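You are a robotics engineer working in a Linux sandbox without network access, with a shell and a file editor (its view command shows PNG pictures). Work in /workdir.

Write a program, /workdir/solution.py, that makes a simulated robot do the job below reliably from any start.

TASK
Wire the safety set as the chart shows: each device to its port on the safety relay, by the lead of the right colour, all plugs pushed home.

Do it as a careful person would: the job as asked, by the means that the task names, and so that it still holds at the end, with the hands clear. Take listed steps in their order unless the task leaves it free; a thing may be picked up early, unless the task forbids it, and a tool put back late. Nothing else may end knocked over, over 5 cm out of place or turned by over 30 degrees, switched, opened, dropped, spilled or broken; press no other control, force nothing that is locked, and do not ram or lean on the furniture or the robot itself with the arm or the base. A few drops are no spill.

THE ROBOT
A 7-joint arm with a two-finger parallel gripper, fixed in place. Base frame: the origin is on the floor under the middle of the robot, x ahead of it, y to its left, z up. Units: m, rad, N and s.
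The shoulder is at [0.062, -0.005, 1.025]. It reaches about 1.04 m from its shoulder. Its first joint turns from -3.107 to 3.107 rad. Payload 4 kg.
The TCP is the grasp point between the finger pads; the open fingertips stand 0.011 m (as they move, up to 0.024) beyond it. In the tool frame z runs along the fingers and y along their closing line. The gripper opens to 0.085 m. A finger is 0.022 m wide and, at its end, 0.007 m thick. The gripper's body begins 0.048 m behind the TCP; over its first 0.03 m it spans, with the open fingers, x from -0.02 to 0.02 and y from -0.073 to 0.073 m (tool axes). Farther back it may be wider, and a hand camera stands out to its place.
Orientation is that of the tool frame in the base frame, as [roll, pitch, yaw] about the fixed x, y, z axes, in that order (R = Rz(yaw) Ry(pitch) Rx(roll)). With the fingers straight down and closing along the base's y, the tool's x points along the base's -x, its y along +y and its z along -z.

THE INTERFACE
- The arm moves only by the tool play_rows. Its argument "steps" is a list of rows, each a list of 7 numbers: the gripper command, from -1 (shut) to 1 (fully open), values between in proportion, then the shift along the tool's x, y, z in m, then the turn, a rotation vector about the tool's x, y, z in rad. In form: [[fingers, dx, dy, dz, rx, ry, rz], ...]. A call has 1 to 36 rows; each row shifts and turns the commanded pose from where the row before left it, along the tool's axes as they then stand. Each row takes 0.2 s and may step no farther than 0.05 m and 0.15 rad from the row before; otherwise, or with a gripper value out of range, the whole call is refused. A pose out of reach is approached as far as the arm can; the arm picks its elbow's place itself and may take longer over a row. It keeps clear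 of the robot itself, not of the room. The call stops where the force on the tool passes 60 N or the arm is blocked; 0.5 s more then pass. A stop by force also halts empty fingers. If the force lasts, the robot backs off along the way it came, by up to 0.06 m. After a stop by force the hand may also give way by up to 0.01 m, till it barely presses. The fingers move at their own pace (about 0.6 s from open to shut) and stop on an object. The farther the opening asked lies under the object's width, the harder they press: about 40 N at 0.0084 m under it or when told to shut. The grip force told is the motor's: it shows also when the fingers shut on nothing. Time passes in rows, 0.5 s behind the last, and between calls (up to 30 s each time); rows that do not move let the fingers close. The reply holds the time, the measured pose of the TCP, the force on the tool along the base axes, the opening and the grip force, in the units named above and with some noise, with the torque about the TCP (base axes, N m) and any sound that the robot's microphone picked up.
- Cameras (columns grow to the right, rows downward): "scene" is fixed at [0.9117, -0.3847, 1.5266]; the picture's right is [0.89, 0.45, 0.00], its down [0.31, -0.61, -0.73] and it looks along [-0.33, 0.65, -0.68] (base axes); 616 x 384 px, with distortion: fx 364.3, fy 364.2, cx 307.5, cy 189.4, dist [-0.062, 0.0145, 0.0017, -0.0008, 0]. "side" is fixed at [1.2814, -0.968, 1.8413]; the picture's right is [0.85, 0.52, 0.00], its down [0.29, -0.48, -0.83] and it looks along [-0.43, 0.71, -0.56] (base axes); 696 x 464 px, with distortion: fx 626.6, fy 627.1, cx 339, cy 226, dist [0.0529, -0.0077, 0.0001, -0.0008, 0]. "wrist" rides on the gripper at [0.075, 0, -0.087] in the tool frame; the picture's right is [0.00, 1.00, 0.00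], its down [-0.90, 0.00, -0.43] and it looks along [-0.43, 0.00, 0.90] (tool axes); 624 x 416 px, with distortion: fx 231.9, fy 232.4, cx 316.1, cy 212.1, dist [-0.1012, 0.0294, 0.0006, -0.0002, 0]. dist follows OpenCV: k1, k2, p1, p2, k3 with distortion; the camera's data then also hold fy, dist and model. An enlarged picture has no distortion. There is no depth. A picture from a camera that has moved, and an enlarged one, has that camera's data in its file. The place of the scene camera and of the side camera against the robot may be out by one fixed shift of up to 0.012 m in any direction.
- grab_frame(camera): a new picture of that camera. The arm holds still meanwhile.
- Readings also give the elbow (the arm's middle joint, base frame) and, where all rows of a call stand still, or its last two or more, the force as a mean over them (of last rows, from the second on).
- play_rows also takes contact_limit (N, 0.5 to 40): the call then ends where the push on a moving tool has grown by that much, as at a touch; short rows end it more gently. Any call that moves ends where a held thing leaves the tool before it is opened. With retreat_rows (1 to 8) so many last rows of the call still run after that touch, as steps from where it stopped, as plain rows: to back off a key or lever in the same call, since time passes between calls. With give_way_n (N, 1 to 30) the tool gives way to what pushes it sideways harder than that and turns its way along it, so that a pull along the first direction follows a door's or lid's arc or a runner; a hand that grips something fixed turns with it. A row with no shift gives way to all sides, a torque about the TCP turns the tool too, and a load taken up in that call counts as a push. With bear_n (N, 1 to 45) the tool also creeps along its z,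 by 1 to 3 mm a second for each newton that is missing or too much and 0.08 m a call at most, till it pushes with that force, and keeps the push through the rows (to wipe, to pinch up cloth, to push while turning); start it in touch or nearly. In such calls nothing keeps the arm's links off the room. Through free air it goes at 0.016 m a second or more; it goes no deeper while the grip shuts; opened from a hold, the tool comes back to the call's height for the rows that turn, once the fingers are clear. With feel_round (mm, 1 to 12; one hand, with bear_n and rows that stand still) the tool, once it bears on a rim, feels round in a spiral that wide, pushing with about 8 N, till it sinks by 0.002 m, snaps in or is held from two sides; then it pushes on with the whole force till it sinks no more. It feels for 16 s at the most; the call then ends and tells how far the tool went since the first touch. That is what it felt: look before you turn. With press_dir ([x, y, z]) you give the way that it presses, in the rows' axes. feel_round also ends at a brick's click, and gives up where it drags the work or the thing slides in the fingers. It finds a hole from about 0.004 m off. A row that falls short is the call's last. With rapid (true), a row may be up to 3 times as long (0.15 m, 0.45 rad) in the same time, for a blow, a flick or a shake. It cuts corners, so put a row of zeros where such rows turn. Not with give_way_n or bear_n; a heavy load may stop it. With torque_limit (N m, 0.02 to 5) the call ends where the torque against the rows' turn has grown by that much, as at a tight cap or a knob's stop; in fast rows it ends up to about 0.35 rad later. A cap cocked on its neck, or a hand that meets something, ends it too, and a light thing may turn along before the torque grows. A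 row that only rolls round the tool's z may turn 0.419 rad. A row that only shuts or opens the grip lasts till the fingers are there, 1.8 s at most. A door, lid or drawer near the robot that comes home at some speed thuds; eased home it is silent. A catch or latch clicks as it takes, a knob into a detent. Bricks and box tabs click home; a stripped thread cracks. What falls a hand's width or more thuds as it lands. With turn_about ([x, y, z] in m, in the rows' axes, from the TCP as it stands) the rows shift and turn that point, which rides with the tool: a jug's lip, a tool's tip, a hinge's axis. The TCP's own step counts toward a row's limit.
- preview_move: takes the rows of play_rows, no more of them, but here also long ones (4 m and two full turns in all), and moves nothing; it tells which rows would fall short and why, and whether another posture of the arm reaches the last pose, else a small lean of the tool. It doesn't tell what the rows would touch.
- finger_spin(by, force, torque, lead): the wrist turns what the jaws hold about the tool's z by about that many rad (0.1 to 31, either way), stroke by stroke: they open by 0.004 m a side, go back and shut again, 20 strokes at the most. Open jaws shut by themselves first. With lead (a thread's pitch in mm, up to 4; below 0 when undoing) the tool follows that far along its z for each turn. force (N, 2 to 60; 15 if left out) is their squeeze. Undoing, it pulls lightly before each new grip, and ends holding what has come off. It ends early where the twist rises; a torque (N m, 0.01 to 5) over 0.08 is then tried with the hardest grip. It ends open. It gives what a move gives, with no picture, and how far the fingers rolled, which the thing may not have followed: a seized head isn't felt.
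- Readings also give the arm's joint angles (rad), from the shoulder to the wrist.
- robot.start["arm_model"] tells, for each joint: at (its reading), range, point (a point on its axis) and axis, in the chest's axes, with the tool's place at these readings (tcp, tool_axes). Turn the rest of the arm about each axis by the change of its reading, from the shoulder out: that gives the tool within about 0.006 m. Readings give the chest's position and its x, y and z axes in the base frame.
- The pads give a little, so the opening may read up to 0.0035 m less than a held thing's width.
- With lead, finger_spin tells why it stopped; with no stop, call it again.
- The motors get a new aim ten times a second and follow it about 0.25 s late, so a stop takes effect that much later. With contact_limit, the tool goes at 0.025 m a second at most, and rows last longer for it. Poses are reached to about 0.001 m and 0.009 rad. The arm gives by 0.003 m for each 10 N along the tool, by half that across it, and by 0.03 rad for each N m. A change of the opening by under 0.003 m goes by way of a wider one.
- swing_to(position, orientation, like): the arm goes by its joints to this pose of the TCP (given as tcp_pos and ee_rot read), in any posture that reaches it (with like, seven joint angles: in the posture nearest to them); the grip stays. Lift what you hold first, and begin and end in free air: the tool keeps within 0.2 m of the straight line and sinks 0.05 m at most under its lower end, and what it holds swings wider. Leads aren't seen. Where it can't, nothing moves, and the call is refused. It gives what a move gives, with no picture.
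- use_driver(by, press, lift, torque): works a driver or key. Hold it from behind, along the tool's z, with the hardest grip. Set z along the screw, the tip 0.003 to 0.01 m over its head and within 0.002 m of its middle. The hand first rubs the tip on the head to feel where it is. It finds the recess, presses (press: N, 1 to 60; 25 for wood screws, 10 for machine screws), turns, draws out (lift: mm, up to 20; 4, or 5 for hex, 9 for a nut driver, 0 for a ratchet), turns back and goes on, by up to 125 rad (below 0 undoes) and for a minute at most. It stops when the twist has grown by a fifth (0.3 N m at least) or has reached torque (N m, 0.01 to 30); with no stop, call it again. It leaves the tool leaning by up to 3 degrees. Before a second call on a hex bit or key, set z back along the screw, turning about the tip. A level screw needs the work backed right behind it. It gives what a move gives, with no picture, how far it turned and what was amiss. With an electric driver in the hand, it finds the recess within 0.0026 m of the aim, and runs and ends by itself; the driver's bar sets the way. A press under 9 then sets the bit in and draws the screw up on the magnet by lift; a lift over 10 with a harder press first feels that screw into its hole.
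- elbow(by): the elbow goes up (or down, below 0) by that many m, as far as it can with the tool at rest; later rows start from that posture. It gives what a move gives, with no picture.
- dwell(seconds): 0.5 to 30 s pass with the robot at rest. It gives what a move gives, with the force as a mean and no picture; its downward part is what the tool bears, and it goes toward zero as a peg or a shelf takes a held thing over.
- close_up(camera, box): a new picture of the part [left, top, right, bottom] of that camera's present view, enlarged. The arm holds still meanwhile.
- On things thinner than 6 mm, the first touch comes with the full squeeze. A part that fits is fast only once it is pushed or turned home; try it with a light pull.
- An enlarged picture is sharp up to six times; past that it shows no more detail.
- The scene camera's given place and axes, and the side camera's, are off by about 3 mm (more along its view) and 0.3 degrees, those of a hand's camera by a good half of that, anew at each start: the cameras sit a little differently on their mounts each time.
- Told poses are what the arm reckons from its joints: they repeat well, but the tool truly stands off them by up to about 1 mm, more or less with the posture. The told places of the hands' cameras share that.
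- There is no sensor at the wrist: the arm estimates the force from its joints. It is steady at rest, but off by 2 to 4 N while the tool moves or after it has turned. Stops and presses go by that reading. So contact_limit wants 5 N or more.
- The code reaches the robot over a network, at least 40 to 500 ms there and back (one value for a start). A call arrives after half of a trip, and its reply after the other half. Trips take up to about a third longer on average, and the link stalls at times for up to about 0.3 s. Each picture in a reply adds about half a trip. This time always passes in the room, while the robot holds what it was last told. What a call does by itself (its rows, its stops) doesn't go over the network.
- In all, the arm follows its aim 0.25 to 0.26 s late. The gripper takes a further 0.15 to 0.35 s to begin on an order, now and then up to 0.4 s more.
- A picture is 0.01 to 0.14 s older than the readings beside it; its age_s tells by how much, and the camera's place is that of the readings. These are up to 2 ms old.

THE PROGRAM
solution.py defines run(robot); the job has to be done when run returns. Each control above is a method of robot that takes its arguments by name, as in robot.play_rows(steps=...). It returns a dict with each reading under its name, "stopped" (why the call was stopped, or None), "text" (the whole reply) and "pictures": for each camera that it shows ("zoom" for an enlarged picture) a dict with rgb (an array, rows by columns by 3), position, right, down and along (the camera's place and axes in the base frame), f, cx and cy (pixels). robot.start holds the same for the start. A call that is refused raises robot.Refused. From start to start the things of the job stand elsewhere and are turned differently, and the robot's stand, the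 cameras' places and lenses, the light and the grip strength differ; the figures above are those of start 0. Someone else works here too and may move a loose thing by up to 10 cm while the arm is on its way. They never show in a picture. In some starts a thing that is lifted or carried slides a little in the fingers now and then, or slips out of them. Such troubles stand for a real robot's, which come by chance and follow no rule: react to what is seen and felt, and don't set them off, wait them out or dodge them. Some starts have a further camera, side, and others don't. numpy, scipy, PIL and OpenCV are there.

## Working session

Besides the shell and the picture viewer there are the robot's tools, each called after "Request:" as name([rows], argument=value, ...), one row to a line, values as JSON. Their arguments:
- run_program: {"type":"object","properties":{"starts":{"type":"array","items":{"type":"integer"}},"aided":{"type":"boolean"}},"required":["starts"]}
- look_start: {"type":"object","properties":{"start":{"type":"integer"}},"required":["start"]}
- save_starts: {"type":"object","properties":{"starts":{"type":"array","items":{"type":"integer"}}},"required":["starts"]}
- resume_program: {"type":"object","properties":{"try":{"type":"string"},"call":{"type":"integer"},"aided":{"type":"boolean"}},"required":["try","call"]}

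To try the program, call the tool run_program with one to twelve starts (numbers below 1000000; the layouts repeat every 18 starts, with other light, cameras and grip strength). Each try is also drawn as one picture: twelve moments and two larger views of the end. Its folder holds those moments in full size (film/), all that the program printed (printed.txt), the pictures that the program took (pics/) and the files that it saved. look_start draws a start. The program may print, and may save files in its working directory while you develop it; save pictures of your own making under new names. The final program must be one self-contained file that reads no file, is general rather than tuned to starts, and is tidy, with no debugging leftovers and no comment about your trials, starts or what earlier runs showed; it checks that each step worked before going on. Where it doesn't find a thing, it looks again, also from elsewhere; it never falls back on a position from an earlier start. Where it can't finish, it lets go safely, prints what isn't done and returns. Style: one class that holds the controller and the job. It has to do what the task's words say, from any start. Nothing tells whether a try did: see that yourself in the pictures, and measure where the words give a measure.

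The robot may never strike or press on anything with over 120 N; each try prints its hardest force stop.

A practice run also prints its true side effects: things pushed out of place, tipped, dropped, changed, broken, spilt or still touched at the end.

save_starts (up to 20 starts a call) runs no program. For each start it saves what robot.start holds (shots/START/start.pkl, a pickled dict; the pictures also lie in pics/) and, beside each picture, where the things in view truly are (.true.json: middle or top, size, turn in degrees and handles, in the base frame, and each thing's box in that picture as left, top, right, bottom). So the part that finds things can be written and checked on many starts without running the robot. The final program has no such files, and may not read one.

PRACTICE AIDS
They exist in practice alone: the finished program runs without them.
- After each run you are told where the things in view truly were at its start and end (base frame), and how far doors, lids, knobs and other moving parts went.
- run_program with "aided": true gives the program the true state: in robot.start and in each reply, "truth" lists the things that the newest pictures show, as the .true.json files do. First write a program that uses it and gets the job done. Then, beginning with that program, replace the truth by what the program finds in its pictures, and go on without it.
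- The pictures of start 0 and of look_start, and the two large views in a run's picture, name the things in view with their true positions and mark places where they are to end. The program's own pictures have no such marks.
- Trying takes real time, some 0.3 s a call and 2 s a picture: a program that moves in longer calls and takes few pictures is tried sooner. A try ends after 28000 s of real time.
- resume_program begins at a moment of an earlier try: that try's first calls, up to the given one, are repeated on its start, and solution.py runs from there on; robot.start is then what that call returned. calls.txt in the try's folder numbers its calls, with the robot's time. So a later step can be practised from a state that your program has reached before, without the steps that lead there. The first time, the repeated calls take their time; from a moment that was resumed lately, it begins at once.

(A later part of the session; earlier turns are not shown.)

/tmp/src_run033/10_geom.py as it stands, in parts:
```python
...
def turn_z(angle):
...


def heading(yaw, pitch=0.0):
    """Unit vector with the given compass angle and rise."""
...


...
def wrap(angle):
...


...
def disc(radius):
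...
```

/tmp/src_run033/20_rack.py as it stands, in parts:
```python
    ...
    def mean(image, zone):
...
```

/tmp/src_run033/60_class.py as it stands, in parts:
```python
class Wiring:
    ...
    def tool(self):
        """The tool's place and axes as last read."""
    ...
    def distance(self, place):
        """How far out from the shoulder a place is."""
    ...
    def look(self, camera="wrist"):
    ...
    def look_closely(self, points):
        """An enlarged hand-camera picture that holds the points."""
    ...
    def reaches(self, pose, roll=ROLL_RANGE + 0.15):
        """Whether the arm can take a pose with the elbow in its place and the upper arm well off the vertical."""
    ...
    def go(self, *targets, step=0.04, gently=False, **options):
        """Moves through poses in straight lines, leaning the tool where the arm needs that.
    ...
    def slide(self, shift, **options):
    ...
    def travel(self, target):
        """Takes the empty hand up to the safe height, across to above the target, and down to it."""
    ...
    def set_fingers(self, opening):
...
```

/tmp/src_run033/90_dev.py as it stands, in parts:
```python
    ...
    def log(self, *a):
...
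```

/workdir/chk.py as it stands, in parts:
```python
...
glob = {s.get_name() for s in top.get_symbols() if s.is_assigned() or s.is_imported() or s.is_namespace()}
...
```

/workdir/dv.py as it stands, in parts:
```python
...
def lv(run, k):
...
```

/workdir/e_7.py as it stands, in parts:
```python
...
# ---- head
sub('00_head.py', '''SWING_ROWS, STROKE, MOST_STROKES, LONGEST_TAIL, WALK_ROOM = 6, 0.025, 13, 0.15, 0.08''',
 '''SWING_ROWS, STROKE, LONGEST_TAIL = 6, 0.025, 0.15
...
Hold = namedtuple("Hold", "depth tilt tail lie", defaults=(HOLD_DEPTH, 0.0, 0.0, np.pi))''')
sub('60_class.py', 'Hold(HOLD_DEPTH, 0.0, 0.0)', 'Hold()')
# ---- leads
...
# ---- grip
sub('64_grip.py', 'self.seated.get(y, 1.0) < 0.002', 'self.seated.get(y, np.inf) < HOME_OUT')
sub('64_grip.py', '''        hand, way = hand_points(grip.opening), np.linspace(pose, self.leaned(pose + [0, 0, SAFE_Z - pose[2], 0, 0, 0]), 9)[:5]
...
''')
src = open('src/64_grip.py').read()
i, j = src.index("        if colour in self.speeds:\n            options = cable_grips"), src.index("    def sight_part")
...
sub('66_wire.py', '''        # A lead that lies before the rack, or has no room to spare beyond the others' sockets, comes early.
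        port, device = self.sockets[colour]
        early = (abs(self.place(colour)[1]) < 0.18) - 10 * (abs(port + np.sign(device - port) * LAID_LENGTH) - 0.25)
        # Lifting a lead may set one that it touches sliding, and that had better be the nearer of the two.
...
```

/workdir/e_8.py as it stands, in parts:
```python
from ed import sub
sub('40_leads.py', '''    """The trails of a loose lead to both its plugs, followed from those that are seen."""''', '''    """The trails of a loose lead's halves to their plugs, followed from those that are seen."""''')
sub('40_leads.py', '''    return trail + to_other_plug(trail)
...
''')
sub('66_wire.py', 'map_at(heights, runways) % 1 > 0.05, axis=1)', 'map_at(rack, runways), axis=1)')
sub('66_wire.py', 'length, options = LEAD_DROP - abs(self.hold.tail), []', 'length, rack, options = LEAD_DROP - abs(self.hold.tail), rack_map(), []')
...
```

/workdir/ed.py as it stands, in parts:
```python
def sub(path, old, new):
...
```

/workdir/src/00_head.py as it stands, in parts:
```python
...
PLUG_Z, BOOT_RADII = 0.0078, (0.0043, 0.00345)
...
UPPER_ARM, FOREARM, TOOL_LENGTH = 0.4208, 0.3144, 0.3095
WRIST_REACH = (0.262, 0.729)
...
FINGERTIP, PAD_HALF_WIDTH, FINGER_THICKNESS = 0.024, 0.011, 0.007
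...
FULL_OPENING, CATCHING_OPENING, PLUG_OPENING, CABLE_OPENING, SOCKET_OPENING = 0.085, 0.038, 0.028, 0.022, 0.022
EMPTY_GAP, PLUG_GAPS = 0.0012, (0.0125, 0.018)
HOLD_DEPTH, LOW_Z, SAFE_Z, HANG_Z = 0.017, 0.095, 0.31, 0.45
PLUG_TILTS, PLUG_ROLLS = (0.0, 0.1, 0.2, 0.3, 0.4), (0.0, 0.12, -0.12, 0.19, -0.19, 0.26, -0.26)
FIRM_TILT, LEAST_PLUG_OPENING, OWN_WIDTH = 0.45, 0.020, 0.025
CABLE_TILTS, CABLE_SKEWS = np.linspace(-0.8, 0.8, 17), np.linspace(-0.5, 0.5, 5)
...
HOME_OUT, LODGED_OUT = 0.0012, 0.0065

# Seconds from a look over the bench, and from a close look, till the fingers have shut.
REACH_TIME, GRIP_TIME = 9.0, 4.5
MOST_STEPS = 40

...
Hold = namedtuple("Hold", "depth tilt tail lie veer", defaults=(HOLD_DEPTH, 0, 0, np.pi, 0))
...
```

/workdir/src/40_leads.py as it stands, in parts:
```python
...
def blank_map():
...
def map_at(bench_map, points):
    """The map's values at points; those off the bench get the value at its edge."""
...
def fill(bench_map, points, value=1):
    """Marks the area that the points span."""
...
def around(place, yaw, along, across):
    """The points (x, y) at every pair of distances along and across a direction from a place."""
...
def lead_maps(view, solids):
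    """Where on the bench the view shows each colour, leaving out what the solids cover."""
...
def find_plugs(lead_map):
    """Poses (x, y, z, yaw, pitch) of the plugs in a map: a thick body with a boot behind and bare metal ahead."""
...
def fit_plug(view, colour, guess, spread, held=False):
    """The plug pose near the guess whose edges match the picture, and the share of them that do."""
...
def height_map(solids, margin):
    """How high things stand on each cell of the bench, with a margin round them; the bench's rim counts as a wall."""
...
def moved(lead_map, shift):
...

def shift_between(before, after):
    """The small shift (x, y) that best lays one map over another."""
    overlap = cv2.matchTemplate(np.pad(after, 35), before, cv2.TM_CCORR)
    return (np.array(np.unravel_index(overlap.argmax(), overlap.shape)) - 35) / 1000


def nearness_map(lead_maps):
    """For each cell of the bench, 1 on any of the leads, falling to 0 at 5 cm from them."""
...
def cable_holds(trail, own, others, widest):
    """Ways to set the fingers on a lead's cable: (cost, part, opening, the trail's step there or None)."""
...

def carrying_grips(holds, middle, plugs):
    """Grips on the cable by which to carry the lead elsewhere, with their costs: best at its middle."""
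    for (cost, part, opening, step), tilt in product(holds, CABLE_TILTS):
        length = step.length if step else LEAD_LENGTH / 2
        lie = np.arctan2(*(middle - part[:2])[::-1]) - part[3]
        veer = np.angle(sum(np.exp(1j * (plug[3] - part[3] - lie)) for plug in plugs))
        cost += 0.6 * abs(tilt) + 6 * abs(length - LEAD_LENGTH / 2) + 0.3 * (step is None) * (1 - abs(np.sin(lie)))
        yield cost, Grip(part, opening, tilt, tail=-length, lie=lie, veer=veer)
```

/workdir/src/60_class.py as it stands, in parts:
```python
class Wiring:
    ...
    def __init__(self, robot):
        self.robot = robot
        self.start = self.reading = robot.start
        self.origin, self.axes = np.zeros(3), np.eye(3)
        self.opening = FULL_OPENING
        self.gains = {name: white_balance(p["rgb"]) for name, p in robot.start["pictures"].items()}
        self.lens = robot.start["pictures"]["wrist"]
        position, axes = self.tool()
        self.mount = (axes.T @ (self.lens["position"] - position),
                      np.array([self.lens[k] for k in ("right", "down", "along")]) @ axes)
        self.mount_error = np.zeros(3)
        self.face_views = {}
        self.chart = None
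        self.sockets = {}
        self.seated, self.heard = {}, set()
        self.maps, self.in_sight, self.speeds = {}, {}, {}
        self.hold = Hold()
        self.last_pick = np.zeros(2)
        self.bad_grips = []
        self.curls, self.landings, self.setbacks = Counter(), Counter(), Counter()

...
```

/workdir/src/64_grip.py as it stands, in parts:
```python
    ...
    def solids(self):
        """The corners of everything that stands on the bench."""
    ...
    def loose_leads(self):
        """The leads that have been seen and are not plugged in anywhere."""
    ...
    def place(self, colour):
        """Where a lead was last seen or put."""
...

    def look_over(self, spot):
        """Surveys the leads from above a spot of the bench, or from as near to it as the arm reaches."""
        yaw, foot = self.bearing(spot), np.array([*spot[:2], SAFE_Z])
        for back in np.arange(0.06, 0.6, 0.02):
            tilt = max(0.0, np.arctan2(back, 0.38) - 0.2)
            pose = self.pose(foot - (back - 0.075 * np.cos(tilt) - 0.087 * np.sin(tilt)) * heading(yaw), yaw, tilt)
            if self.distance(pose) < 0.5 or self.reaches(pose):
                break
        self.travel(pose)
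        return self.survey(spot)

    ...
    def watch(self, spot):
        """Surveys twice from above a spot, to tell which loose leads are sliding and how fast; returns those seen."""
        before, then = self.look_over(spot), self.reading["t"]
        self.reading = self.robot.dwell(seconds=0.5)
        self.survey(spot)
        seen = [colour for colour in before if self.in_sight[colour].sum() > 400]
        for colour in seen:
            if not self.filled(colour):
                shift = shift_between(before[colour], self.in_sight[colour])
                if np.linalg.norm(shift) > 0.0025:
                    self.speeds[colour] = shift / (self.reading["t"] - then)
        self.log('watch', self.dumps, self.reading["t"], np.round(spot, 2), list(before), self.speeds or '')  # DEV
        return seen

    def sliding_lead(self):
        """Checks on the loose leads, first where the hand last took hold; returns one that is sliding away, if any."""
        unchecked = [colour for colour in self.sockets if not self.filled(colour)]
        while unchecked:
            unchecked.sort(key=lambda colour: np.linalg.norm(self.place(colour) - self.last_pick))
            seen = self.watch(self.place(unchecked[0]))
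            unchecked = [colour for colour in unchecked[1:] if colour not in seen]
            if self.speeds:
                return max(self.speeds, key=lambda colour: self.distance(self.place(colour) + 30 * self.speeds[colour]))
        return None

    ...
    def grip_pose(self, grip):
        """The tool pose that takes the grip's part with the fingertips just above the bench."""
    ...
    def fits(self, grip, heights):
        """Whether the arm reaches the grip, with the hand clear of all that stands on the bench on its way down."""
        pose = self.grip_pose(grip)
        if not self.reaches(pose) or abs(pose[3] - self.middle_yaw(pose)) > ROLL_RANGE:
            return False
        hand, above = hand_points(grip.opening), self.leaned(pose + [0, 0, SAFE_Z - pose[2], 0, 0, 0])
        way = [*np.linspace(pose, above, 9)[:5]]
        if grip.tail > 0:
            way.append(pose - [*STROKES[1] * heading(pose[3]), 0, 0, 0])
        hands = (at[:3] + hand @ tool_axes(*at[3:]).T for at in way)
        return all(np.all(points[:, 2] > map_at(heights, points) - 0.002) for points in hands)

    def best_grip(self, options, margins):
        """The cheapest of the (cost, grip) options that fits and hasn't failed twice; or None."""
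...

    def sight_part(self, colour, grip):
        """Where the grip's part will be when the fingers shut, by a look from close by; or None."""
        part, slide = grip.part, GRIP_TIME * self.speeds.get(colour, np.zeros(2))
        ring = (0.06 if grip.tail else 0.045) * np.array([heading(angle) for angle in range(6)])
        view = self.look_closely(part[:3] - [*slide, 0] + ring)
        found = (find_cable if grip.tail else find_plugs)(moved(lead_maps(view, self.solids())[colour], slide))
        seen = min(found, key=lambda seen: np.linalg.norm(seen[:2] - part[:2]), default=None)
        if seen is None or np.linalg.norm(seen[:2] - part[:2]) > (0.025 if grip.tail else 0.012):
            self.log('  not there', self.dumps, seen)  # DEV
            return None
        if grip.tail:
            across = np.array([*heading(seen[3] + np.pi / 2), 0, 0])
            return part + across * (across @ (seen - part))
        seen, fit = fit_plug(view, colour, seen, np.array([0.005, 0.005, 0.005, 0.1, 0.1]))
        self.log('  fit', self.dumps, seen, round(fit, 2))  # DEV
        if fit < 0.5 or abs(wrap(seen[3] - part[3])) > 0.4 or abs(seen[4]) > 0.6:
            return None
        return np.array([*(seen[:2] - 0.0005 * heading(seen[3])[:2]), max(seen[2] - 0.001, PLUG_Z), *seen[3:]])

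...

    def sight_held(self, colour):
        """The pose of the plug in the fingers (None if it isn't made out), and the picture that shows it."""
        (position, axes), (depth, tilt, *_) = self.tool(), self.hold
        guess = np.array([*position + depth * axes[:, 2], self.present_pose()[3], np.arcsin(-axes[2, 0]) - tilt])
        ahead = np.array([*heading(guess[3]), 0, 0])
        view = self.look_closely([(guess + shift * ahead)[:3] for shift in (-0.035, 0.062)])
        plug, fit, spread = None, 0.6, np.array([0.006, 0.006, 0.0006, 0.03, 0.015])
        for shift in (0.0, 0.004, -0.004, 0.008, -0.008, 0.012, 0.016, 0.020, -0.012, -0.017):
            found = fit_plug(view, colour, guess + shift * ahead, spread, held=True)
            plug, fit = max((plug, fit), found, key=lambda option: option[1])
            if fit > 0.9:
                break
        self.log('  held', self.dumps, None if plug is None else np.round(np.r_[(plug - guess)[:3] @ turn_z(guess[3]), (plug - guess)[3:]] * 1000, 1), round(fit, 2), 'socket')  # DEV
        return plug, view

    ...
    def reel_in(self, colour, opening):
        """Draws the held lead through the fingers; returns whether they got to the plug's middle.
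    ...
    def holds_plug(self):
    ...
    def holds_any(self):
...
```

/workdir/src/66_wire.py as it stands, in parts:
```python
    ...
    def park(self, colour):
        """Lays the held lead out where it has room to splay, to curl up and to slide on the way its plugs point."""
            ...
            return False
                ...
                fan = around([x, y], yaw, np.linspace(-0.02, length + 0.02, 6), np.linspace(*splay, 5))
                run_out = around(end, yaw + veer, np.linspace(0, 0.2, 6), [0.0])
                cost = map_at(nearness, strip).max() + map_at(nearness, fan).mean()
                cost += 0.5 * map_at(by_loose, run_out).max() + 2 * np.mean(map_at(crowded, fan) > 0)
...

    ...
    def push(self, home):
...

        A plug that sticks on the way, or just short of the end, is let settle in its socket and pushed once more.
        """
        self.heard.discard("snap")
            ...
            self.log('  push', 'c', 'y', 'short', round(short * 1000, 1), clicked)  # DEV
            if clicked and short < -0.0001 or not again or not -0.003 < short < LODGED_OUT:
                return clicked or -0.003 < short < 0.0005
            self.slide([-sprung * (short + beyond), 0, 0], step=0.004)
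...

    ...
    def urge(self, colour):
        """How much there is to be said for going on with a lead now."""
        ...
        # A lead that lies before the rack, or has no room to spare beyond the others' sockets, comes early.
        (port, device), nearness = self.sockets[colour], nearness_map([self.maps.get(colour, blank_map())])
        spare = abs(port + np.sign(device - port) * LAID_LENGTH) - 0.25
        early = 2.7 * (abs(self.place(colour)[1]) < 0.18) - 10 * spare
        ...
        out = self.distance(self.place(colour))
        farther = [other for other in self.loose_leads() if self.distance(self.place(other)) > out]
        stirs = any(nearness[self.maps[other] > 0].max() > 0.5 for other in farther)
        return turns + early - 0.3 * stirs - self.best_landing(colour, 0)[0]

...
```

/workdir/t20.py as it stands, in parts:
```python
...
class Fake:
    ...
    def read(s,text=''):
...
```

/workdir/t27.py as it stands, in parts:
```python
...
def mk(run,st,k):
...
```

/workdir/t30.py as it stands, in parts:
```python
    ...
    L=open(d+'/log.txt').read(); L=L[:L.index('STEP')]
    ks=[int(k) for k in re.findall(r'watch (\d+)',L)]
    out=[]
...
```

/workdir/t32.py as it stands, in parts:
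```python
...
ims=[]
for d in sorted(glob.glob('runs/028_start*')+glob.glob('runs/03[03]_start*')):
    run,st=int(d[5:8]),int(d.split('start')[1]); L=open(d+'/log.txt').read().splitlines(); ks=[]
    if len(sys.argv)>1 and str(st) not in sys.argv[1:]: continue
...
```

```bash
cd /workdir && cp -r src /tmp/src_run035 && python3 - <<'E'
from ed import sub
sub('00_head.py','''# Seconds from a look over the bench, and from a close look, till the fingers have shut.
REACH_TIME, GRIP_TIME = 9.0, 4.5
''','''# Seconds from a look over the bench, and from a look from just above a lead, till the fingers are down.
REACH_TIME, DROP_TIME = 11.0, 2.0
''')
sub('00_head.py','HOLD_DEPTH, LOW_Z, SAFE_Z, HANG_Z = 0.017, 0.095, 0.31, 0.45','HOLD_DEPTH, HOVER, LOW_Z, SAFE_Z, HANG_Z = 0.017, 0.04, 0.095, 0.31, 0.45')
sub('40_leads.py','''def shift_between(before, after):''','''def differ(before, after):
    """Whether each of two maps shows a good piece of a lead where the other doesn't."""
    return all(np.sum(one > cv2.dilate(other, disc(2))) > 200 for one, other in ((before, after), (after, before)))


def cropped(lead_map, place, reach):
    window = blank_map()
    fill(window, around(place, 0.0, [-reach, reach], [-reach, reach]))
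    return lead_map & window


def shift_between(before, after):''')
sub('60_class.py','''        self.last_pick = np.zeros(2)
        self.bad_grips = []
''','''        self.stirred, self.bad_grips = [], []
''')
sub('64_grip.py','''    def look_over(self, spot):''','''    def neighbours(self, colour):
        """The loose leads that a lead touches or nearly so."""
        nearness = nearness_map([self.maps.get(colour, blank_map())])
        return [other for other in self.loose_leads() if other != colour and (nearness * self.maps[other]).max() > 0.5]

    def look_over(self, spot):''')
sub('64_grip.py','''                if np.linalg.norm(shift) > 0.0025:
''','''                if np.linalg.norm(shift) > 0.0025 or differ(before[colour], self.in_sight[colour]):
''')
sub('64_grip.py','''        """Checks on the loose leads, first where the hand last took hold; returns one that is sliding away, if any."""''',
'''        """Checks on the loose leads, first on those that the last one touched; returns one that is sliding, if any."""''')
sub('64_grip.py','''            unchecked.sort(key=lambda colour: np.linalg.norm(self.place(colour) - self.last_pick))
''','''            hand = self.tool()[0][:2]
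            unchecked.sort(key=lambda colour: (colour not in self.stirred, np.linalg.norm(self.place(colour) - hand)))
''')
sub('64_grip.py','''        pose = self.grip_pose(grip)
        if not self.reaches(pose) or''','''        lean = (TOOL_LENGTH + FINGERTIP) * np.sin([grip.tilt, grip.roll, 0.0]) @ turn_z(-grip.part[3])
        if self.distance(grip.part[:3] - lean) > WRIST_REACH[1] + 0.02:
            return False
        pose = self.grip_pose(grip)
        if not self.reaches(pose) or''')
s=open('src/64_grip.py').read()
a=s.index('    def sight_part('); b=s.index('    def sight_held(')
new='''    def over(self, grip, height=HOVER):
        return self.grip_pose(grip) + [0, 0, height, 0, 0, 0]

    def sight_part(self, colour, grip):
        """The pose of the grip's part by a look from close by; or None."""
        part = grip.part
        ring = (0.06 if grip.tail else 0.045) * np.array([heading(angle) for angle in range(6)])
        view = self.look_closely(part[:3] + ring)
        found = (find_cable if grip.tail else find_plugs)(lead_maps(view, self.solids())[colour])
        seen = min(found, key=lambda seen: np.linalg.norm(seen[:2] - part[:2]), default=None)
        if seen is None or np.linalg.norm(seen[:2] - part[:2]) > (0.025 if grip.tail else 0.012):
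            self.log('  not there', self.dumps, seen)  # DEV
            return None
        if grip.tail:
            across = np.array([*heading(seen[3] + np.pi / 2), 0, 0])
            return part + across * (across @ (seen - part))
        seen, fit = fit_plug(view, colour, seen, np.array([0.005, 0.005, 0.005, 0.1, 0.1]))
        self.log('  fit', self.dumps, seen, round(fit, 2))  # DEV
        if fit < 0.5 or abs(wrap(seen[3] - part[3])) > 0.4 or abs(seen[4]) > 0.6:
            return None
        return np.array([*(seen[:2] - 0.0005 * heading(seen[3])[:2]), max(seen[2] - 0.001, PLUG_Z), *seen[3:]])

    def settle_on(self, colour, grip):
        """Eases the hovering fingers down astride a lead that lies still; returns the grip that they have, or None."""
        seen = self.sight_part(colour, grip)
        if seen is None:
            return None
        grip = grip._replace(part=seen)
        down = self.go(self.over(grip, 0.018)) and self.go(self.grip_pose(grip), step=0.005, contact_limit=10)
        return grip if down else None

    def pounce_on(self, colour, grip):
        """Follows a sliding lead and drops the fingers astride its cable; returns the grip that they have, or None."""
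        before, then, speed = None, None, self.speeds[colour]
        for _ in range(6):
            now, maps = self.reading["t"], lead_maps(self.look(), self.solids())
            own = maps.pop(colour)
            if before is not None:
                speed = shift_between(before, own) / (now - then)
            ahead = cropped(moved(own, DROP_TIME * speed), grip.part, 0.12)
            holds = cable_holds([], ahead, np.maximum.reduce([*maps.values()]), CATCHING_OPENING)
            last, grip = grip, self.best_grip([*nearby_grips(holds, grip)], [0.005])
            self.log('  follow', self.dumps, now, np.round(speed * 1000, 1), grip and (np.round(grip.part[:4] - last.part[:4], 3), round(grip.opening, 3), round(grip.tilt, 1)))  # DEV
            if grip is None:
                return None
            shift = np.linalg.norm(grip.part[:2] - last.part[:2])
            self.opening = grip.opening
            if before is not None and shift < 0.03 and abs(grip.part[3] - last.part[3]) < 0.3:
                return grip if self.go(*(self.over(grip, height) for height in (0.025, 0.012, 0.0))) else None
            heights, way = height_map(self.solids(), 0.003), np.linspace(last.part, grip.part, int(shift / 0.02) + 2)
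            clear = all(self.fits(grip._replace(part=part), heights) for part in way[1:-1])
            if not (self.go if clear else self.travel)(self.over(grip)):
                return None
            before, then = cropped(own, grip.part, 0.08), now
        return None

    def pick(self, colour, grip):
        """Takes a planned grip; returns whether the fingers hold the lead."""
        self.log('pick', self.reading["t"], colour, grip.part[:4], *np.round(grip[1:], 3))  # DEV
        self.opening, self.stirred = grip.opening, self.neighbours(colour)
        self.bad_grips.append(grip.part[:2])
        descend = self.pounce_on if colour in self.speeds else self.settle_on
        grip = self.travel(self.over(grip)) and descend(colour, grip)
        if grip:
            depth = np.linalg.norm(self.grip_pose(grip)[:3] - grip.part[:3])
            self.hold = Hold(depth, grip.tilt, grip.tail, grip.lie, grip.veer)
            self.set_fingers(0.0)
            reeled = grip.tail > 0 and self.reel_in(colour, grip.opening)
            if reeled or (self.holds_any() if self.hold.tail else self.holds_plug()):
                return True
            self.log('  missed', self.reading["finger_gap"])  # DEV
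            self.set_fingers(grip.opening)
        self.slide([0, 0, 0.05], still=0)
        return False

'''
open('src/64_grip.py','w').write(s[:a]+new+s[b:])
sub('40_leads.py','''def carrying_grips(''','''def nearby_grips(holds, grip):
    """Grips on the cable that can stand in for a planned one, with their costs: best where least has to change."""
    for (cost, part, opening, _), tip in product(holds, (0.0, 0.1, 0.2)):
        turn, tilt = wrap(part[3] - grip.part[3]), grip.tilt + np.copysign(tip, grip.tilt)
        if abs(turn) < 1.0 and opening > LEAST_PLUG_OPENING and abs(tilt) < CABLE_TILTS[-1] + 0.01:
            cost += 25 * np.linalg.norm(part[:2] - grip.part[:2]) + 0.7 * abs(turn) + 2 * tip
            yield cost, grip._replace(part=np.array([*part[:3], grip.part[3] + turn, 0.0]), opening=opening, tilt=tilt)


def carrying_grips(''')
sub('66_wire.py','''        (port, device), nearness = self.sockets[colour], nearness_map([self.maps.get(colour, blank_map())])
''','''        port, device = self.sockets[colour]
''')
sub('66_wire.py','''        farther = [other for other in self.loose_leads() if self.distance(self.place(other)) > out]
        stirs = any(nearness[self.maps[other] > 0].max() > 0.5 for other in farther)
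        return turns + early - 0.3 * stirs''','''        stirs = any(self.distance(self.place(other)) > out for other in self.neighbours(colour))
        return turns + early - 0.3 * stirs''')
sub('66_wire.py','''        A plug that sticks on the way, or just short of the end, is let settle in its socket and pushed once more.
''','''        A plug that sticks on the way, or wedges in tilted fingers just short of the end, is let settle and pushed again.
''')
sub('66_wire.py','''            if clicked and short < -0.0001 or not again or not -0.003 < short < LODGED_OUT:
''','''            wedged = short > -0.0001 and self.hold.tilt > 0.15
            if clicked and not wedged or not again or not -0.003 < short < LODGED_OUT:
''')
sub('66_wire.py','''                run_out = around(end, yaw + veer, np.linspace(0, 0.2, 6), [0.0])
''','''                run_out = around(end, yaw + veer, np.linspace(0, 0.2, 11), [0.0])
                run_out = run_out[np.cumsum(map_at(crowded, run_out)) == 0]
''')
E
./build.sh && python3 chk.py 300 | tail -4; cat > t37.py <<'E'
# touching pairs and the order
from t27 import *
import re
seen=set()
for d in sorted(glob.glob('runs/03[035]_start*')+glob.glob('runs/028_start*'),reverse=True):
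    run,st=int(d[5:8]),int(d.split('start')[1])
    if st%18 in seen: continue
    seen.add(st%18)
    L=open(d+'/log.txt').read(); order=[]
    for c in re.findall(r'\npick \S+ (\w+)',L):
        if c[0] not in order: order.append(c[0])
    L=L[:L.index('STEP')]; ks=[int(k) for k in re.findall(r'watch (\d+)',L)]
    w,v=mk(run,st,ks[0]); w.maps={}; w.setbacks=Counter()
    for k in ks:
        for c,m in lead_maps(lv((run,st),k),w.solids()).items():
            if m.sum()>max(400,w.maps[c].sum() if c in w.maps else 0): w.maps[c]=m
    out=[]
    for c in w.maps:
        for o in w.neighbours(c):
            P=find_plugs(w.maps[o]); h=np.mean([heading(p[3])[:2] for p in P],0) if P else np.zeros(2)
            out.append(f"lift {c[0]}->{o[0]} d {w.distance(w.place(o)):.2f}>{w.distance(w.place(o)+.25*h):.2f}")
    print(st%18,st,''.join(order),{c[0]:round(float(w.urge(c)),2) for c in w.sockets},out)
E
python3 t37.py; python3 t32.py 108 116 123 231 242
```

```text
unused globals set()
undefined attrs {'__dict__'}
unused {'aim_at', 'saved'}
long lines []
8 332 orbyg {'y': -1.36, 'b': -0.34, 'r': -0.1, 'o': 1.7, 'g': -1.42} ['lift r->o d 0.44>0.44', 'lift o->r d 0.67>0.91', 'lift y->g d 0.79>0.98', 'lift g->y d 0.76>0.85']
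15 321 orbyg {'y': -1.12, 'b': -0.34, 'r': -1.07, 'o': 2.0, 'g': -1.42} ['lift r->b d 0.72>0.84', 'lift b->r d 0.70>0.91']
0 306 orbyg {'y': -1.06, 'b': -1.0, 'r': -0.59, 'o': 2.0, 'g': -1.62} []
16 286 orbyg {'y': -2.32, 'b': -1.44, 'r': -0.84, 'o': 1.0, 'g': -1.54} ['lift r->b d 0.62>0.87', 'lift y->g d 0.72>0.96', 'lift g->y d 0.59>0.73', 'lift b->r d 0.48>0.70']
3 273 orbyg {'y': -1.12, 'b': -0.34, 'r': -0.1, 'o': 2.0, 'g': -1.51} []
14 248 orbyg {'y': -1.82, 'b': -0.83, 'r': -0.01, 'o': 0.72, 'g': -2.35} ['lift r->o d 0.39>0.39', 'lift o->r d 0.50>0.74', 'lift y->g d 0.62>0.74', 'lift g->y d 0.61>0.78']
10 244 orbyg {'y': -2.1, 'b': -1.38, 'r': -0.62, 'o': 1.0, 'g': -2.22} ['lift r->b d 0.79>0.96', 'lift b->r d 0.63>0.85']
6 240 orbyg {'y': -1.96, 'b': -0.73, 'r': -0.79, 'o': 0.7, 'g': -1.42} ['lift r->o d 0.50>0.50', 'lift r->b d 0.71>0.92', 'lift o->r d 0.59>0.84', 'lift b->r d 0.59>0.84']
2 236 orbyg {'y': -2.47, 'b': -0.56, 'r': -0.83, 'o': 2.0, 'g': -1.42} ['lift y->g d 0.72>0.95', 'lift g->y d 0.68>0.86']
1 235 orbyg {'y': -2.08, 'b': -1.31, 'r': -0.86, 'o': 2.0, 'g': -2.63} ['lift r->b d 0.60>0.73', 'lift b->r d 0.65>0.83']
17 233 orbyg {'y': -1.06, 'b': -0.34, 'r': -0.28, 'o': 2.0, 'g': -1.42} ['lift r->b d 0.68>0.91', 'lift b->r d 0.63>0.86']
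13 229 orbyg {'y': -1.15, 'b': -0.4, 'r': -0.01, 'o': 1.2, 'g': -1.42} ['lift r->o d 0.42>0.42', 'lift o->r d 0.60>0.84']
12 228 orbyg {'y': -2.25, 'b': -0.34, 'r': -0.08, 'o': 2.0, 'g': -1.61} []
11 227 orbyg {'y': -1.59, 'b': -0.88, 'r': -0.4, 'o': 2.0, 'g': -1.42} []
9 225 orbyg {'y': -1.67, 'b': -0.98, 'r': -0.56, 'o': 2.0, 'g': -1.42} []
7 223 orbyg {'y': -1.15, 'b': -0.34, 'r': -0.28, 'o': 1.88, 'g': -1.72} ['lift r->b d 0.73>0.95', 'lift y->g d 0.77>0.90', 'lift g->y d 0.78>0.78', 'lift b->r d 0.57>0.82']
5 221 orbyg {'y': -1.76, 'b': -1.0, 'r': -0.31, 'o': 2.0, 'g': -1.42} ['lift r->b d 0.70>0.91', 'lift b->r d 0.59>0.75']
4 220 orbyg {'y': -1.08, 'b': -0.64, 'r': 0.02, 'o': 2.0, 'g': -1.42} ['lift r->b d 0.55>0.71', 'lift b->r d 0.56>0.81']
28 108 0 red veer 0.54 [-0.1, 0.11] 1.57 1.54 | [-0.12, 0.44] -1.37 1.58 |
28 116 8 red veer 1.37 [-0.1, 0.11] 1.57 1.46 | [-0.14, 0.44] -1.37 1.17 |
28 123 15 yellow veer -1.03 [-0.12, 0.32] 0.59 1.65 | [-0.14, 0.32] 1.57 1.39 |
30 231 15 yellow veer -0.97 [-0.1, -0.52] 1.57 1.21 | [-0.14, -0.52] 1.57 1.21 |
30 231 15 green veer 0.20 [-0.1, -0.52] 0.79 1.66 | [-0.1, -0.52] 0.79 1.60 |
33 242 8 red veer 1.36 [-0.1, 0.11] 1.57 1.46 | [-0.14, 0.44] -1.37 1.17 |
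33 242 8 green veer -0.15 [-0.08, -0.52] 1.57 1.25 | [-0.08, -0.52] 1.57 1.33 |
```

```bash
cd /workdir && ls && wc -l src/*.py && cat src/64_grip.py
```

```text
L
__pycache__
base.py
build.sh
chk.py
dev.py
dv.py
e1.py
e10.py
e2.py
e_10.py
e_7.py
e_8.py
e_9.py
ed.py
ik.py
jl.py
land.py
land2.py
lg.py
lg2.py
mkexp.py
mont.py
pics
runs
shots
solution.py
src
start0
t1.py
t10.py
t11.py
t12.py
t13.py
t14.py
t15.py
t16.py
t17.py
t18.py
t19.py
t2.py
t20.py
t21.py
t22.py
t23.py
t24.py
t25.py
t26.py
t27.py
t28.py
t29.py
t3.py
t30.py
t31.py
t32.py
t33.py
t34.py
t35.py
t36.py
t37.py
t4.py
t5.py
t6.py
t7.py
t8.py
t9.py
v.py
v2.py
v3.py
   87 src/00_head.py
    8 src/05_dev.py
   95 src/10_geom.py
   60 src/20_rack.py
   85 src/30_chart.py
  336 src/40_leads.py
  216 src/60_class.py
   98 src/62_find.py
  295 src/64_grip.py
  273 src/66_wire.py
   33 src/90_dev.py
   26 src/95_job.py
 1612 total
    # ------------------------------------------------------------ keeping track of the leads

    def solids(self):
        """The corners of everything that stands on the bench."""
        plugs = [(BOOT_END - NUT_END, 0, y - NUT_RADIUS, y + NUT_RADIUS, SOCKET_Z + NUT_RADIUS) for y in self.seated]
        chart = [] if self.chart is None else [chart_corners(self.chart)]
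        return [box_corners(box) for box in (*RACK_BOXES, *plugs)] + chart

    def filled(self, colour):
        return [y for y in self.sockets[colour] if y in self.seated]

    def loose_leads(self):
        """The leads that have been seen and are not plugged in anywhere."""
        return [colour for colour in self.maps if not self.filled(colour)]

    def ends(self, colour):
        """A lead's sockets, the filled one first."""
        return sorted(self.sockets[colour], key=lambda y: y not in self.seated)

    def is_home(self, y):
        return self.seated.get(y, np.inf) < HOME_OUT

    def place(self, colour):
        """Where a lead was last seen or put."""
        return middle_of(self.maps[colour]) if colour in self.maps else np.array(SEARCH_SPOTS[0])

    def note(self, colour, corners):
        """Notes the area in which a lead should now be lying."""
        self.maps[colour] = blank_map()
        fill(self.maps[colour], np.clip(np.asarray(corners)[:, :2], BENCH[::2], np.subtract(BENCH[1::2], 0.001)))

    def nearness(self, colour, leads=HUES):
        """The map of nearness to those of the leads that aren't of this colour."""
        return nearness_map(self.maps[other] for other in self.maps if other in leads and other != colour)

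    def neighbours(self, colour):
        """The loose leads that a lead touches or nearly so."""
        nearness = nearness_map([self.maps.get(colour, blank_map())])
        return [other for other in self.loose_leads() if other != colour and (nearness * self.maps[other]).max() > 0.5]

    def look_over(self, spot):
        """Surveys the leads from above a spot of the bench, or from as near to it as the arm reaches."""
        yaw, foot = self.bearing(spot), np.array([*spot[:2], SAFE_Z])
        for back in np.arange(0.06, 0.6, 0.02):
            tilt = max(0.0, np.arctan2(back, 0.38) - 0.2)
            pose = self.pose(foot - (back - 0.075 * np.cos(tilt) - 0.087 * np.sin(tilt)) * heading(yaw), yaw, tilt)
            if self.distance(pose) < 0.5 or self.reaches(pose):
                break
        self.travel(pose)
        return self.survey(spot)

    def survey(self, spot):
        """Maps the leads in sight; keeps and returns the maps of those sought at the spot or seen whole."""
        self.in_sight, self.speeds, kept = lead_maps(self.look(), self.solids()), {}, {}
        for colour, lead_map in self.in_sight.items():
            sought = colour not in self.maps or np.linalg.norm(self.place(colour) - spot) < 0.1
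            whole = lead_map.sum() > 2500 and np.linalg.norm(middle_of(lead_map) - spot) < 0.3
            if whole or sought and lead_map.sum() > 400:
                self.maps[colour] = kept[colour] = lead_map
        return kept

    def watch(self, spot):
        """Surveys twice from above a spot, to tell which loose leads are sliding and how fast; returns those seen."""
        before, then = self.look_over(spot), self.reading["t"]
        self.reading = self.robot.dwell(seconds=0.5)
        self.survey(spot)
        seen = [colour for colour in before if self.in_sight[colour].sum() > 400]
        for colour in seen:
            if not self.filled(colour):
                shift = shift_between(before[colour], self.in_sight[colour])
                if np.linalg.norm(shift) > 0.0025 or differ(before[colour], self.in_sight[colour]):
                    self.speeds[colour] = shift / (self.reading["t"] - then)
        self.log('watch', self.dumps, self.reading["t"], np.round(spot, 2), list(before), self.speeds or '')  # DEV
        return seen

    def sliding_lead(self):
        """Checks on the loose leads, first on those that the last one touched; returns one that is sliding, if any."""
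        unchecked = [colour for colour in self.sockets if not self.filled(colour)]
        while unchecked:
            hand = self.tool()[0][:2]
            unchecked.sort(key=lambda colour: (colour not in self.stirred, np.linalg.norm(self.place(colour) - hand)))
            seen = self.watch(self.place(unchecked[0]))
            unchecked = [colour for colour in unchecked[1:] if colour not in seen]
            if self.speeds:
                return max(self.speeds, key=lambda colour: self.distance(self.place(colour) + 30 * self.speeds[colour]))
        return None

    def find_lead(self, colour):
        """Brings a lead into sight, from a new side after each setback; returns whether it was found."""
        aside = min(self.setbacks[colour], 2) * 0.04 * heading(2.4 * self.setbacks[colour])[:2]
        if colour in self.speeds or colour in self.watch(self.place(colour) + aside):
            return True
        self.maps.pop(colour, None)
        return any(colour in self.look_over(spot) for spot in SEARCH_SPOTS) and colour in self.watch(self.place(colour))

    # ------------------------------------------------------------ gripping a lead

    def grip_pose(self, grip):
        """The tool pose that takes the grip's part with the fingertips just above the bench."""
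        part = grip.part
        pose = self.pose(part[:3], part[3], grip.tilt) + [0, 0, 0, 0, *grip.roll * heading(part[3] + np.pi / 2)[:2]]
        axes = tool_axes(*pose[3:])
        dip = np.abs(axes[2, :2]) @ [PAD_HALF_WIDTH, grip.opening / 2 + FINGER_THICKNESS]
        pose[:3] -= max(HOLD_DEPTH, FINGERTIP + (0.95 * part[2] - grip.floor - dip) / axes[2, 2]) * axes[:, 2]
        return pose

    def fits(self, grip, heights):
        """Whether the arm reaches the grip, with the hand clear of all that stands on the bench on its way down."""
        lean = (TOOL_LENGTH + FINGERTIP) * np.sin([grip.tilt, grip.roll, 0.0]) @ turn_z(-grip.part[3])
        if self.distance(grip.part[:3] - lean) > WRIST_REACH[1] + 0.02:
            return False
        pose = self.grip_pose(grip)
        if not self.reaches(pose) or abs(pose[3] - self.middle_yaw(pose)) > ROLL_RANGE:
            return False
        hand, above = hand_points(grip.opening), self.leaned(pose + [0, 0, SAFE_Z - pose[2], 0, 0, 0])
        way = [*np.linspace(pose, above, 9)[:5]]
        if grip.tail > 0:
            way.append(pose - [*STROKES[1] * heading(pose[3]), 0, 0, 0])
        hands = (at[:3] + hand @ tool_axes(*at[3:]).T for at in way)
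        return all(np.all(points[:, 2] > map_at(heights, points) - 0.002) for points in hands)

    def best_grip(self, options, margins):
        """The cheapest of the (cost, grip) options that fits and hasn't failed twice; or None."""
        for margin in margins:
            heights = height_map(self.solids(), margin)
            for _, grip in sorted(options, key=lambda option: option[0]):
                failures = sum(np.linalg.norm(grip.part[:2] - bad) < 0.012 for bad in self.bad_grips)
                if failures < 2 and self.fits(grip, heights):
                    return grip
        return None

    def find_grip(self, colour):
        """The best grip on a free plug of the lead or, failing that, on its cable; or None."""
        if not self.find_lead(colour):
            return None
        maps = {lead: moved(self.in_sight[lead], REACH_TIME * self.speeds.get(lead, 0)) for lead in HUES}
        own = maps.pop(colour)
        others, plugs, middle = clutter_map(maps.values()), find_plugs(own), middle_of(own)
        if self.filled(colour):
            y = self.filled(colour)[0]
            holds = cable_holds(tethered_trail(own, y), own, others, PLUG_OPENING)
            holds = [hold for hold in holds if not leads_to_socket(hold[1], y)]
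            options = [*plug_grips(plugs, own, others), *shallow_grips(plugs), *reeling_grips(holds, middle)]
            return self.best_grip(options, [0.004])
        sliding = colour in self.speeds
        holds = list(cable_holds(loose_trail(own, plugs), own, others, CATCHING_OPENING if sliding else PLUG_OPENING))
        options = [(cost + 0.6, grip) for cost, grip in reeling_grips(holds, middle)]
        options += [] if sliding else plug_grips(plugs, own, others)
        landings = {curl: self.best_landing(colour, curl)[0] for curl in {round(grip.curl, 1) for _, grip in options}}
        options = [(cost + landings[round(grip.curl, 1)], grip) for cost, grip in options]
        options += [(cost + 4, grip) for cost, grip in carrying_grips(holds, middle, plugs)]
        options = [(cost + 0.2 * self.distance(grip.part), grip) for cost, grip in options]
        firm = [(cost, grip) for cost, grip in options if abs(grip.tilt) < FIRM_TILT]
        return self.best_grip(firm, [0.018] * sliding + [0.007, 0.003]) or self.best_grip(options, [0.005])

    def over(self, grip, height=HOVER):
        return self.grip_pose(grip) + [0, 0, height, 0, 0, 0]

    def sight_part(self, colour, grip):
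        """The pose of the grip's part by a look from close by; or None."""
        part = grip.part
        ring = (0.06 if grip.tail else 0.045) * np.array([heading(angle) for angle in range(6)])
        view = self.look_closely(part[:3] + ring)
        found = (find_cable if grip.tail else find_plugs)(lead_maps(view, self.solids())[colour])
        seen = min(found, key=lambda seen: np.linalg.norm(seen[:2] - part[:2]), default=None)
        if seen is None or np.linalg.norm(seen[:2] - part[:2]) > (0.025 if grip.tail else 0.012):
            self.log('  not there', self.dumps, seen)  # DEV
            return None
        if grip.tail:
            across = np.array([*heading(seen[3] + np.pi / 2), 0, 0])
            return part + across * (across @ (seen - part))
        seen, fit = fit_plug(view, colour, seen, np.array([0.005, 0.005, 0.005, 0.1, 0.1]))
        self.log('  fit', self.dumps, seen, round(fit, 2))  # DEV
        if fit < 0.5 or abs(wrap(seen[3] - part[3])) > 0.4 or abs(seen[4]) > 0.6:
            return None
        return np.array([*(seen[:2] - 0.0005 * heading(seen[3])[:2]), max(seen[2] - 0.001, PLUG_Z), *seen[3:]])

    def settle_on(self, colour, grip):
        """Eases the hovering fingers down astride a lead that lies still; returns the grip that they have, or None."""
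        seen = self.sight_part(colour, grip)
        if seen is None:
            return None
        grip = grip._replace(part=seen)
        down = self.go(self.over(grip, 0.018)) and self.go(self.grip_pose(grip), step=0.005, contact_limit=10)
        return grip if down else None

    def pounce_on(self, colour, grip):
        """Follows a sliding lead and drops the fingers astride its cable; returns the grip that they have, or None."""
        before, then, speed = None, None, self.speeds[colour]
        for _ in range(6):
            now, maps = self.reading["t"], lead_maps(self.look(), self.solids())
            own = maps.pop(colour)
            if before is not None:
                speed = shift_between(before, own) / (now - then)
            ahead = cropped(moved(own, DROP_TIME * speed), grip.part, 0.12)
            holds = cable_holds([], ahead, np.maximum.reduce([*maps.values()]), CATCHING_OPENING)
            last, grip = grip, self.best_grip([*nearby_grips(holds, grip)], [0.005])
            self.log('  follow', self.dumps, now, np.round(speed * 1000, 1), grip and (np.round(grip.part[:4] - last.part[:4], 3), round(grip.opening, 3), round(grip.tilt, 1)))  # DEV
            if grip is None:
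                return None
            shift = np.linalg.norm(grip.part[:2] - last.part[:2])
            self.opening = grip.opening
            if before is not None and shift < 0.03 and abs(grip.part[3] - last.part[3]) < 0.3:
                return grip if self.go(*(self.over(grip, height) for height in (0.025, 0.012, 0.0))) else None
            heights, way = height_map(self.solids(), 0.003), np.linspace(last.part, grip.part, int(shift / 0.02) + 2)
            clear = all(self.fits(grip._replace(part=part), heights) for part in way[1:-1])
            if not (self.go if clear else self.travel)(self.over(grip)):
                return None
            before, then = cropped(own, grip.part, 0.08), now
        return None

    def pick(self, colour, grip):
        """Takes a planned grip; returns whether the fingers hold the lead."""
        self.log('pick', self.reading["t"], colour, grip.part[:4], *np.round(grip[1:], 3))  # DEV
        self.opening, self.stirred = grip.opening, self.neighbours(colour)
        self.bad_grips.append(grip.part[:2])
        descend = self.pounce_on if colour in self.speeds else self.settle_on
        grip = self.travel(self.over(grip)) and descend(colour, grip)
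        if grip:
            depth = np.linalg.norm(self.grip_pose(grip)[:3] - grip.part[:3])
            self.hold = Hold(depth, grip.tilt, grip.tail, grip.lie, grip.veer)
            self.set_fingers(0.0)
            reeled = grip.tail > 0 and self.reel_in(colour, grip.opening)
            if reeled or (self.holds_any() if self.hold.tail else self.holds_plug()):
                return True
            self.log('  missed', self.reading["finger_gap"])  # DEV
            self.set_fingers(grip.opening)
        self.slide([0, 0, 0.05], still=0)
        return False

    def sight_held(self, colour):
        """The pose of the plug in the fingers (None if it isn't made out), and the picture that shows it."""
        (position, axes), (depth, tilt, *_) = self.tool(), self.hold
        guess = np.array([*position + depth * axes[:, 2], self.present_pose()[3], np.arcsin(-axes[2, 0]) - tilt])
        ahead = np.array([*heading(guess[3]), 0, 0])
        view = self.look_closely([(guess + shift * ahead)[:3] for shift in (-0.035, 0.062)])
        plug, fit, spread = None, 0.6, np.array([0.006, 0.006, 0.0006, 0.03, 0.015])
        for shift in (0.0, 0.004, -0.004, 0.008, -0.008, 0.012, 0.016, 0.020, -0.012, -0.017):
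            found = fit_plug(view, colour, guess + shift * ahead, spread, held=True)
            plug, fit = max((plug, fit), found, key=lambda option: option[1])
            if fit > 0.9:
                break
        self.log('  held', self.dumps, None if plug is None else np.round(np.r_[(plug - guess)[:3] @ turn_z(guess[3]), (plug - guess)[3:]] * 1000, 1), round(fit, 2), 'socket')  # DEV
        return plug, view

    def stroke(self, opening, length):
        """Draws the held lead back by a length and takes hold where the fingers were; returns whether it could."""
        axes = self.tool()[1]
        ahead, up = length * heading(self.present_pose()[3]) @ axes, 0.002 * UP @ axes
        still = np.zeros(3)
        draw, shut = [(0.0, (up - ahead) / 2)] * 2, [(0.0, still)] * 3
        rows = [*draw, (opening, still), (opening, ahead - up), (opening, still), *shut]
        return self.send([[gap, *shift, 0, 0, 0] for gap, shift in rows])

    def reel_in(self, colour, opening):
        """Draws the held lead through the fingers; returns whether they got to the plug's middle.

        The strokes get longer, as a lead may slip back a good part of each.
        """
        most = int(1.2 * self.hold.tail / STROKES[0]) + 4
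        for done in range(most + 4):
            if done: self.log('  stroke', self.reading["finger_gap"])  # DEV
            if not self.holds_any():
                break
            on_plug = self.reading["finger_gap"] > PLUG_GAPS[0]
            length, position, left = np.interp(done, (0, 3), STROKES), self.tool()[0], done < most + 3 * on_plug
            if on_plug:
                self.hold = Hold((position[2] - PLUG_Z) / np.cos(self.hold.tilt), self.hold.tilt)
                plug = self.sight_held(colour)[0]
                position = position + self.hold.depth * self.tool()[1][:, 2]
                length = STROKES[0] / 2 if plug is None else (plug[:3] - position) @ heading(plug[3])
                if -0.004 < length < (0.007 if left else 0.010):
                    return True
            if not (left and self.stroke(opening, length)):
                break
        return False

    def regrip(self, colour):
        """Sets the held plug down and takes it anew, upright, without letting it out from between the fingers."""
        floor = self.present_pose() * [1, 1, 0, 1, 0, 0] + [0, 0, FINGERTIP + 0.0005, 0, 0, 0]
        self.log('  regrip')  # DEV
        self.go(floor, step=0.005, contact_limit=8)
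        self.set_fingers(PLUG_OPENING)
        if not self.go(floor, step=0.005, contact_limit=8):
            return False
        self.set_fingers(0.0)
        self.hold = Hold()
        return self.reel_in(colour, PLUG_OPENING)

    def holds_plug(self):
        return not self.hold.tail and PLUG_GAPS[0] < self.reading["finger_gap"] < PLUG_GAPS[1]

    def holds_any(self):
        return self.opening == 0.0 and EMPTY_GAP < self.reading["finger_gap"] < PLUG_GAPS[1]
```

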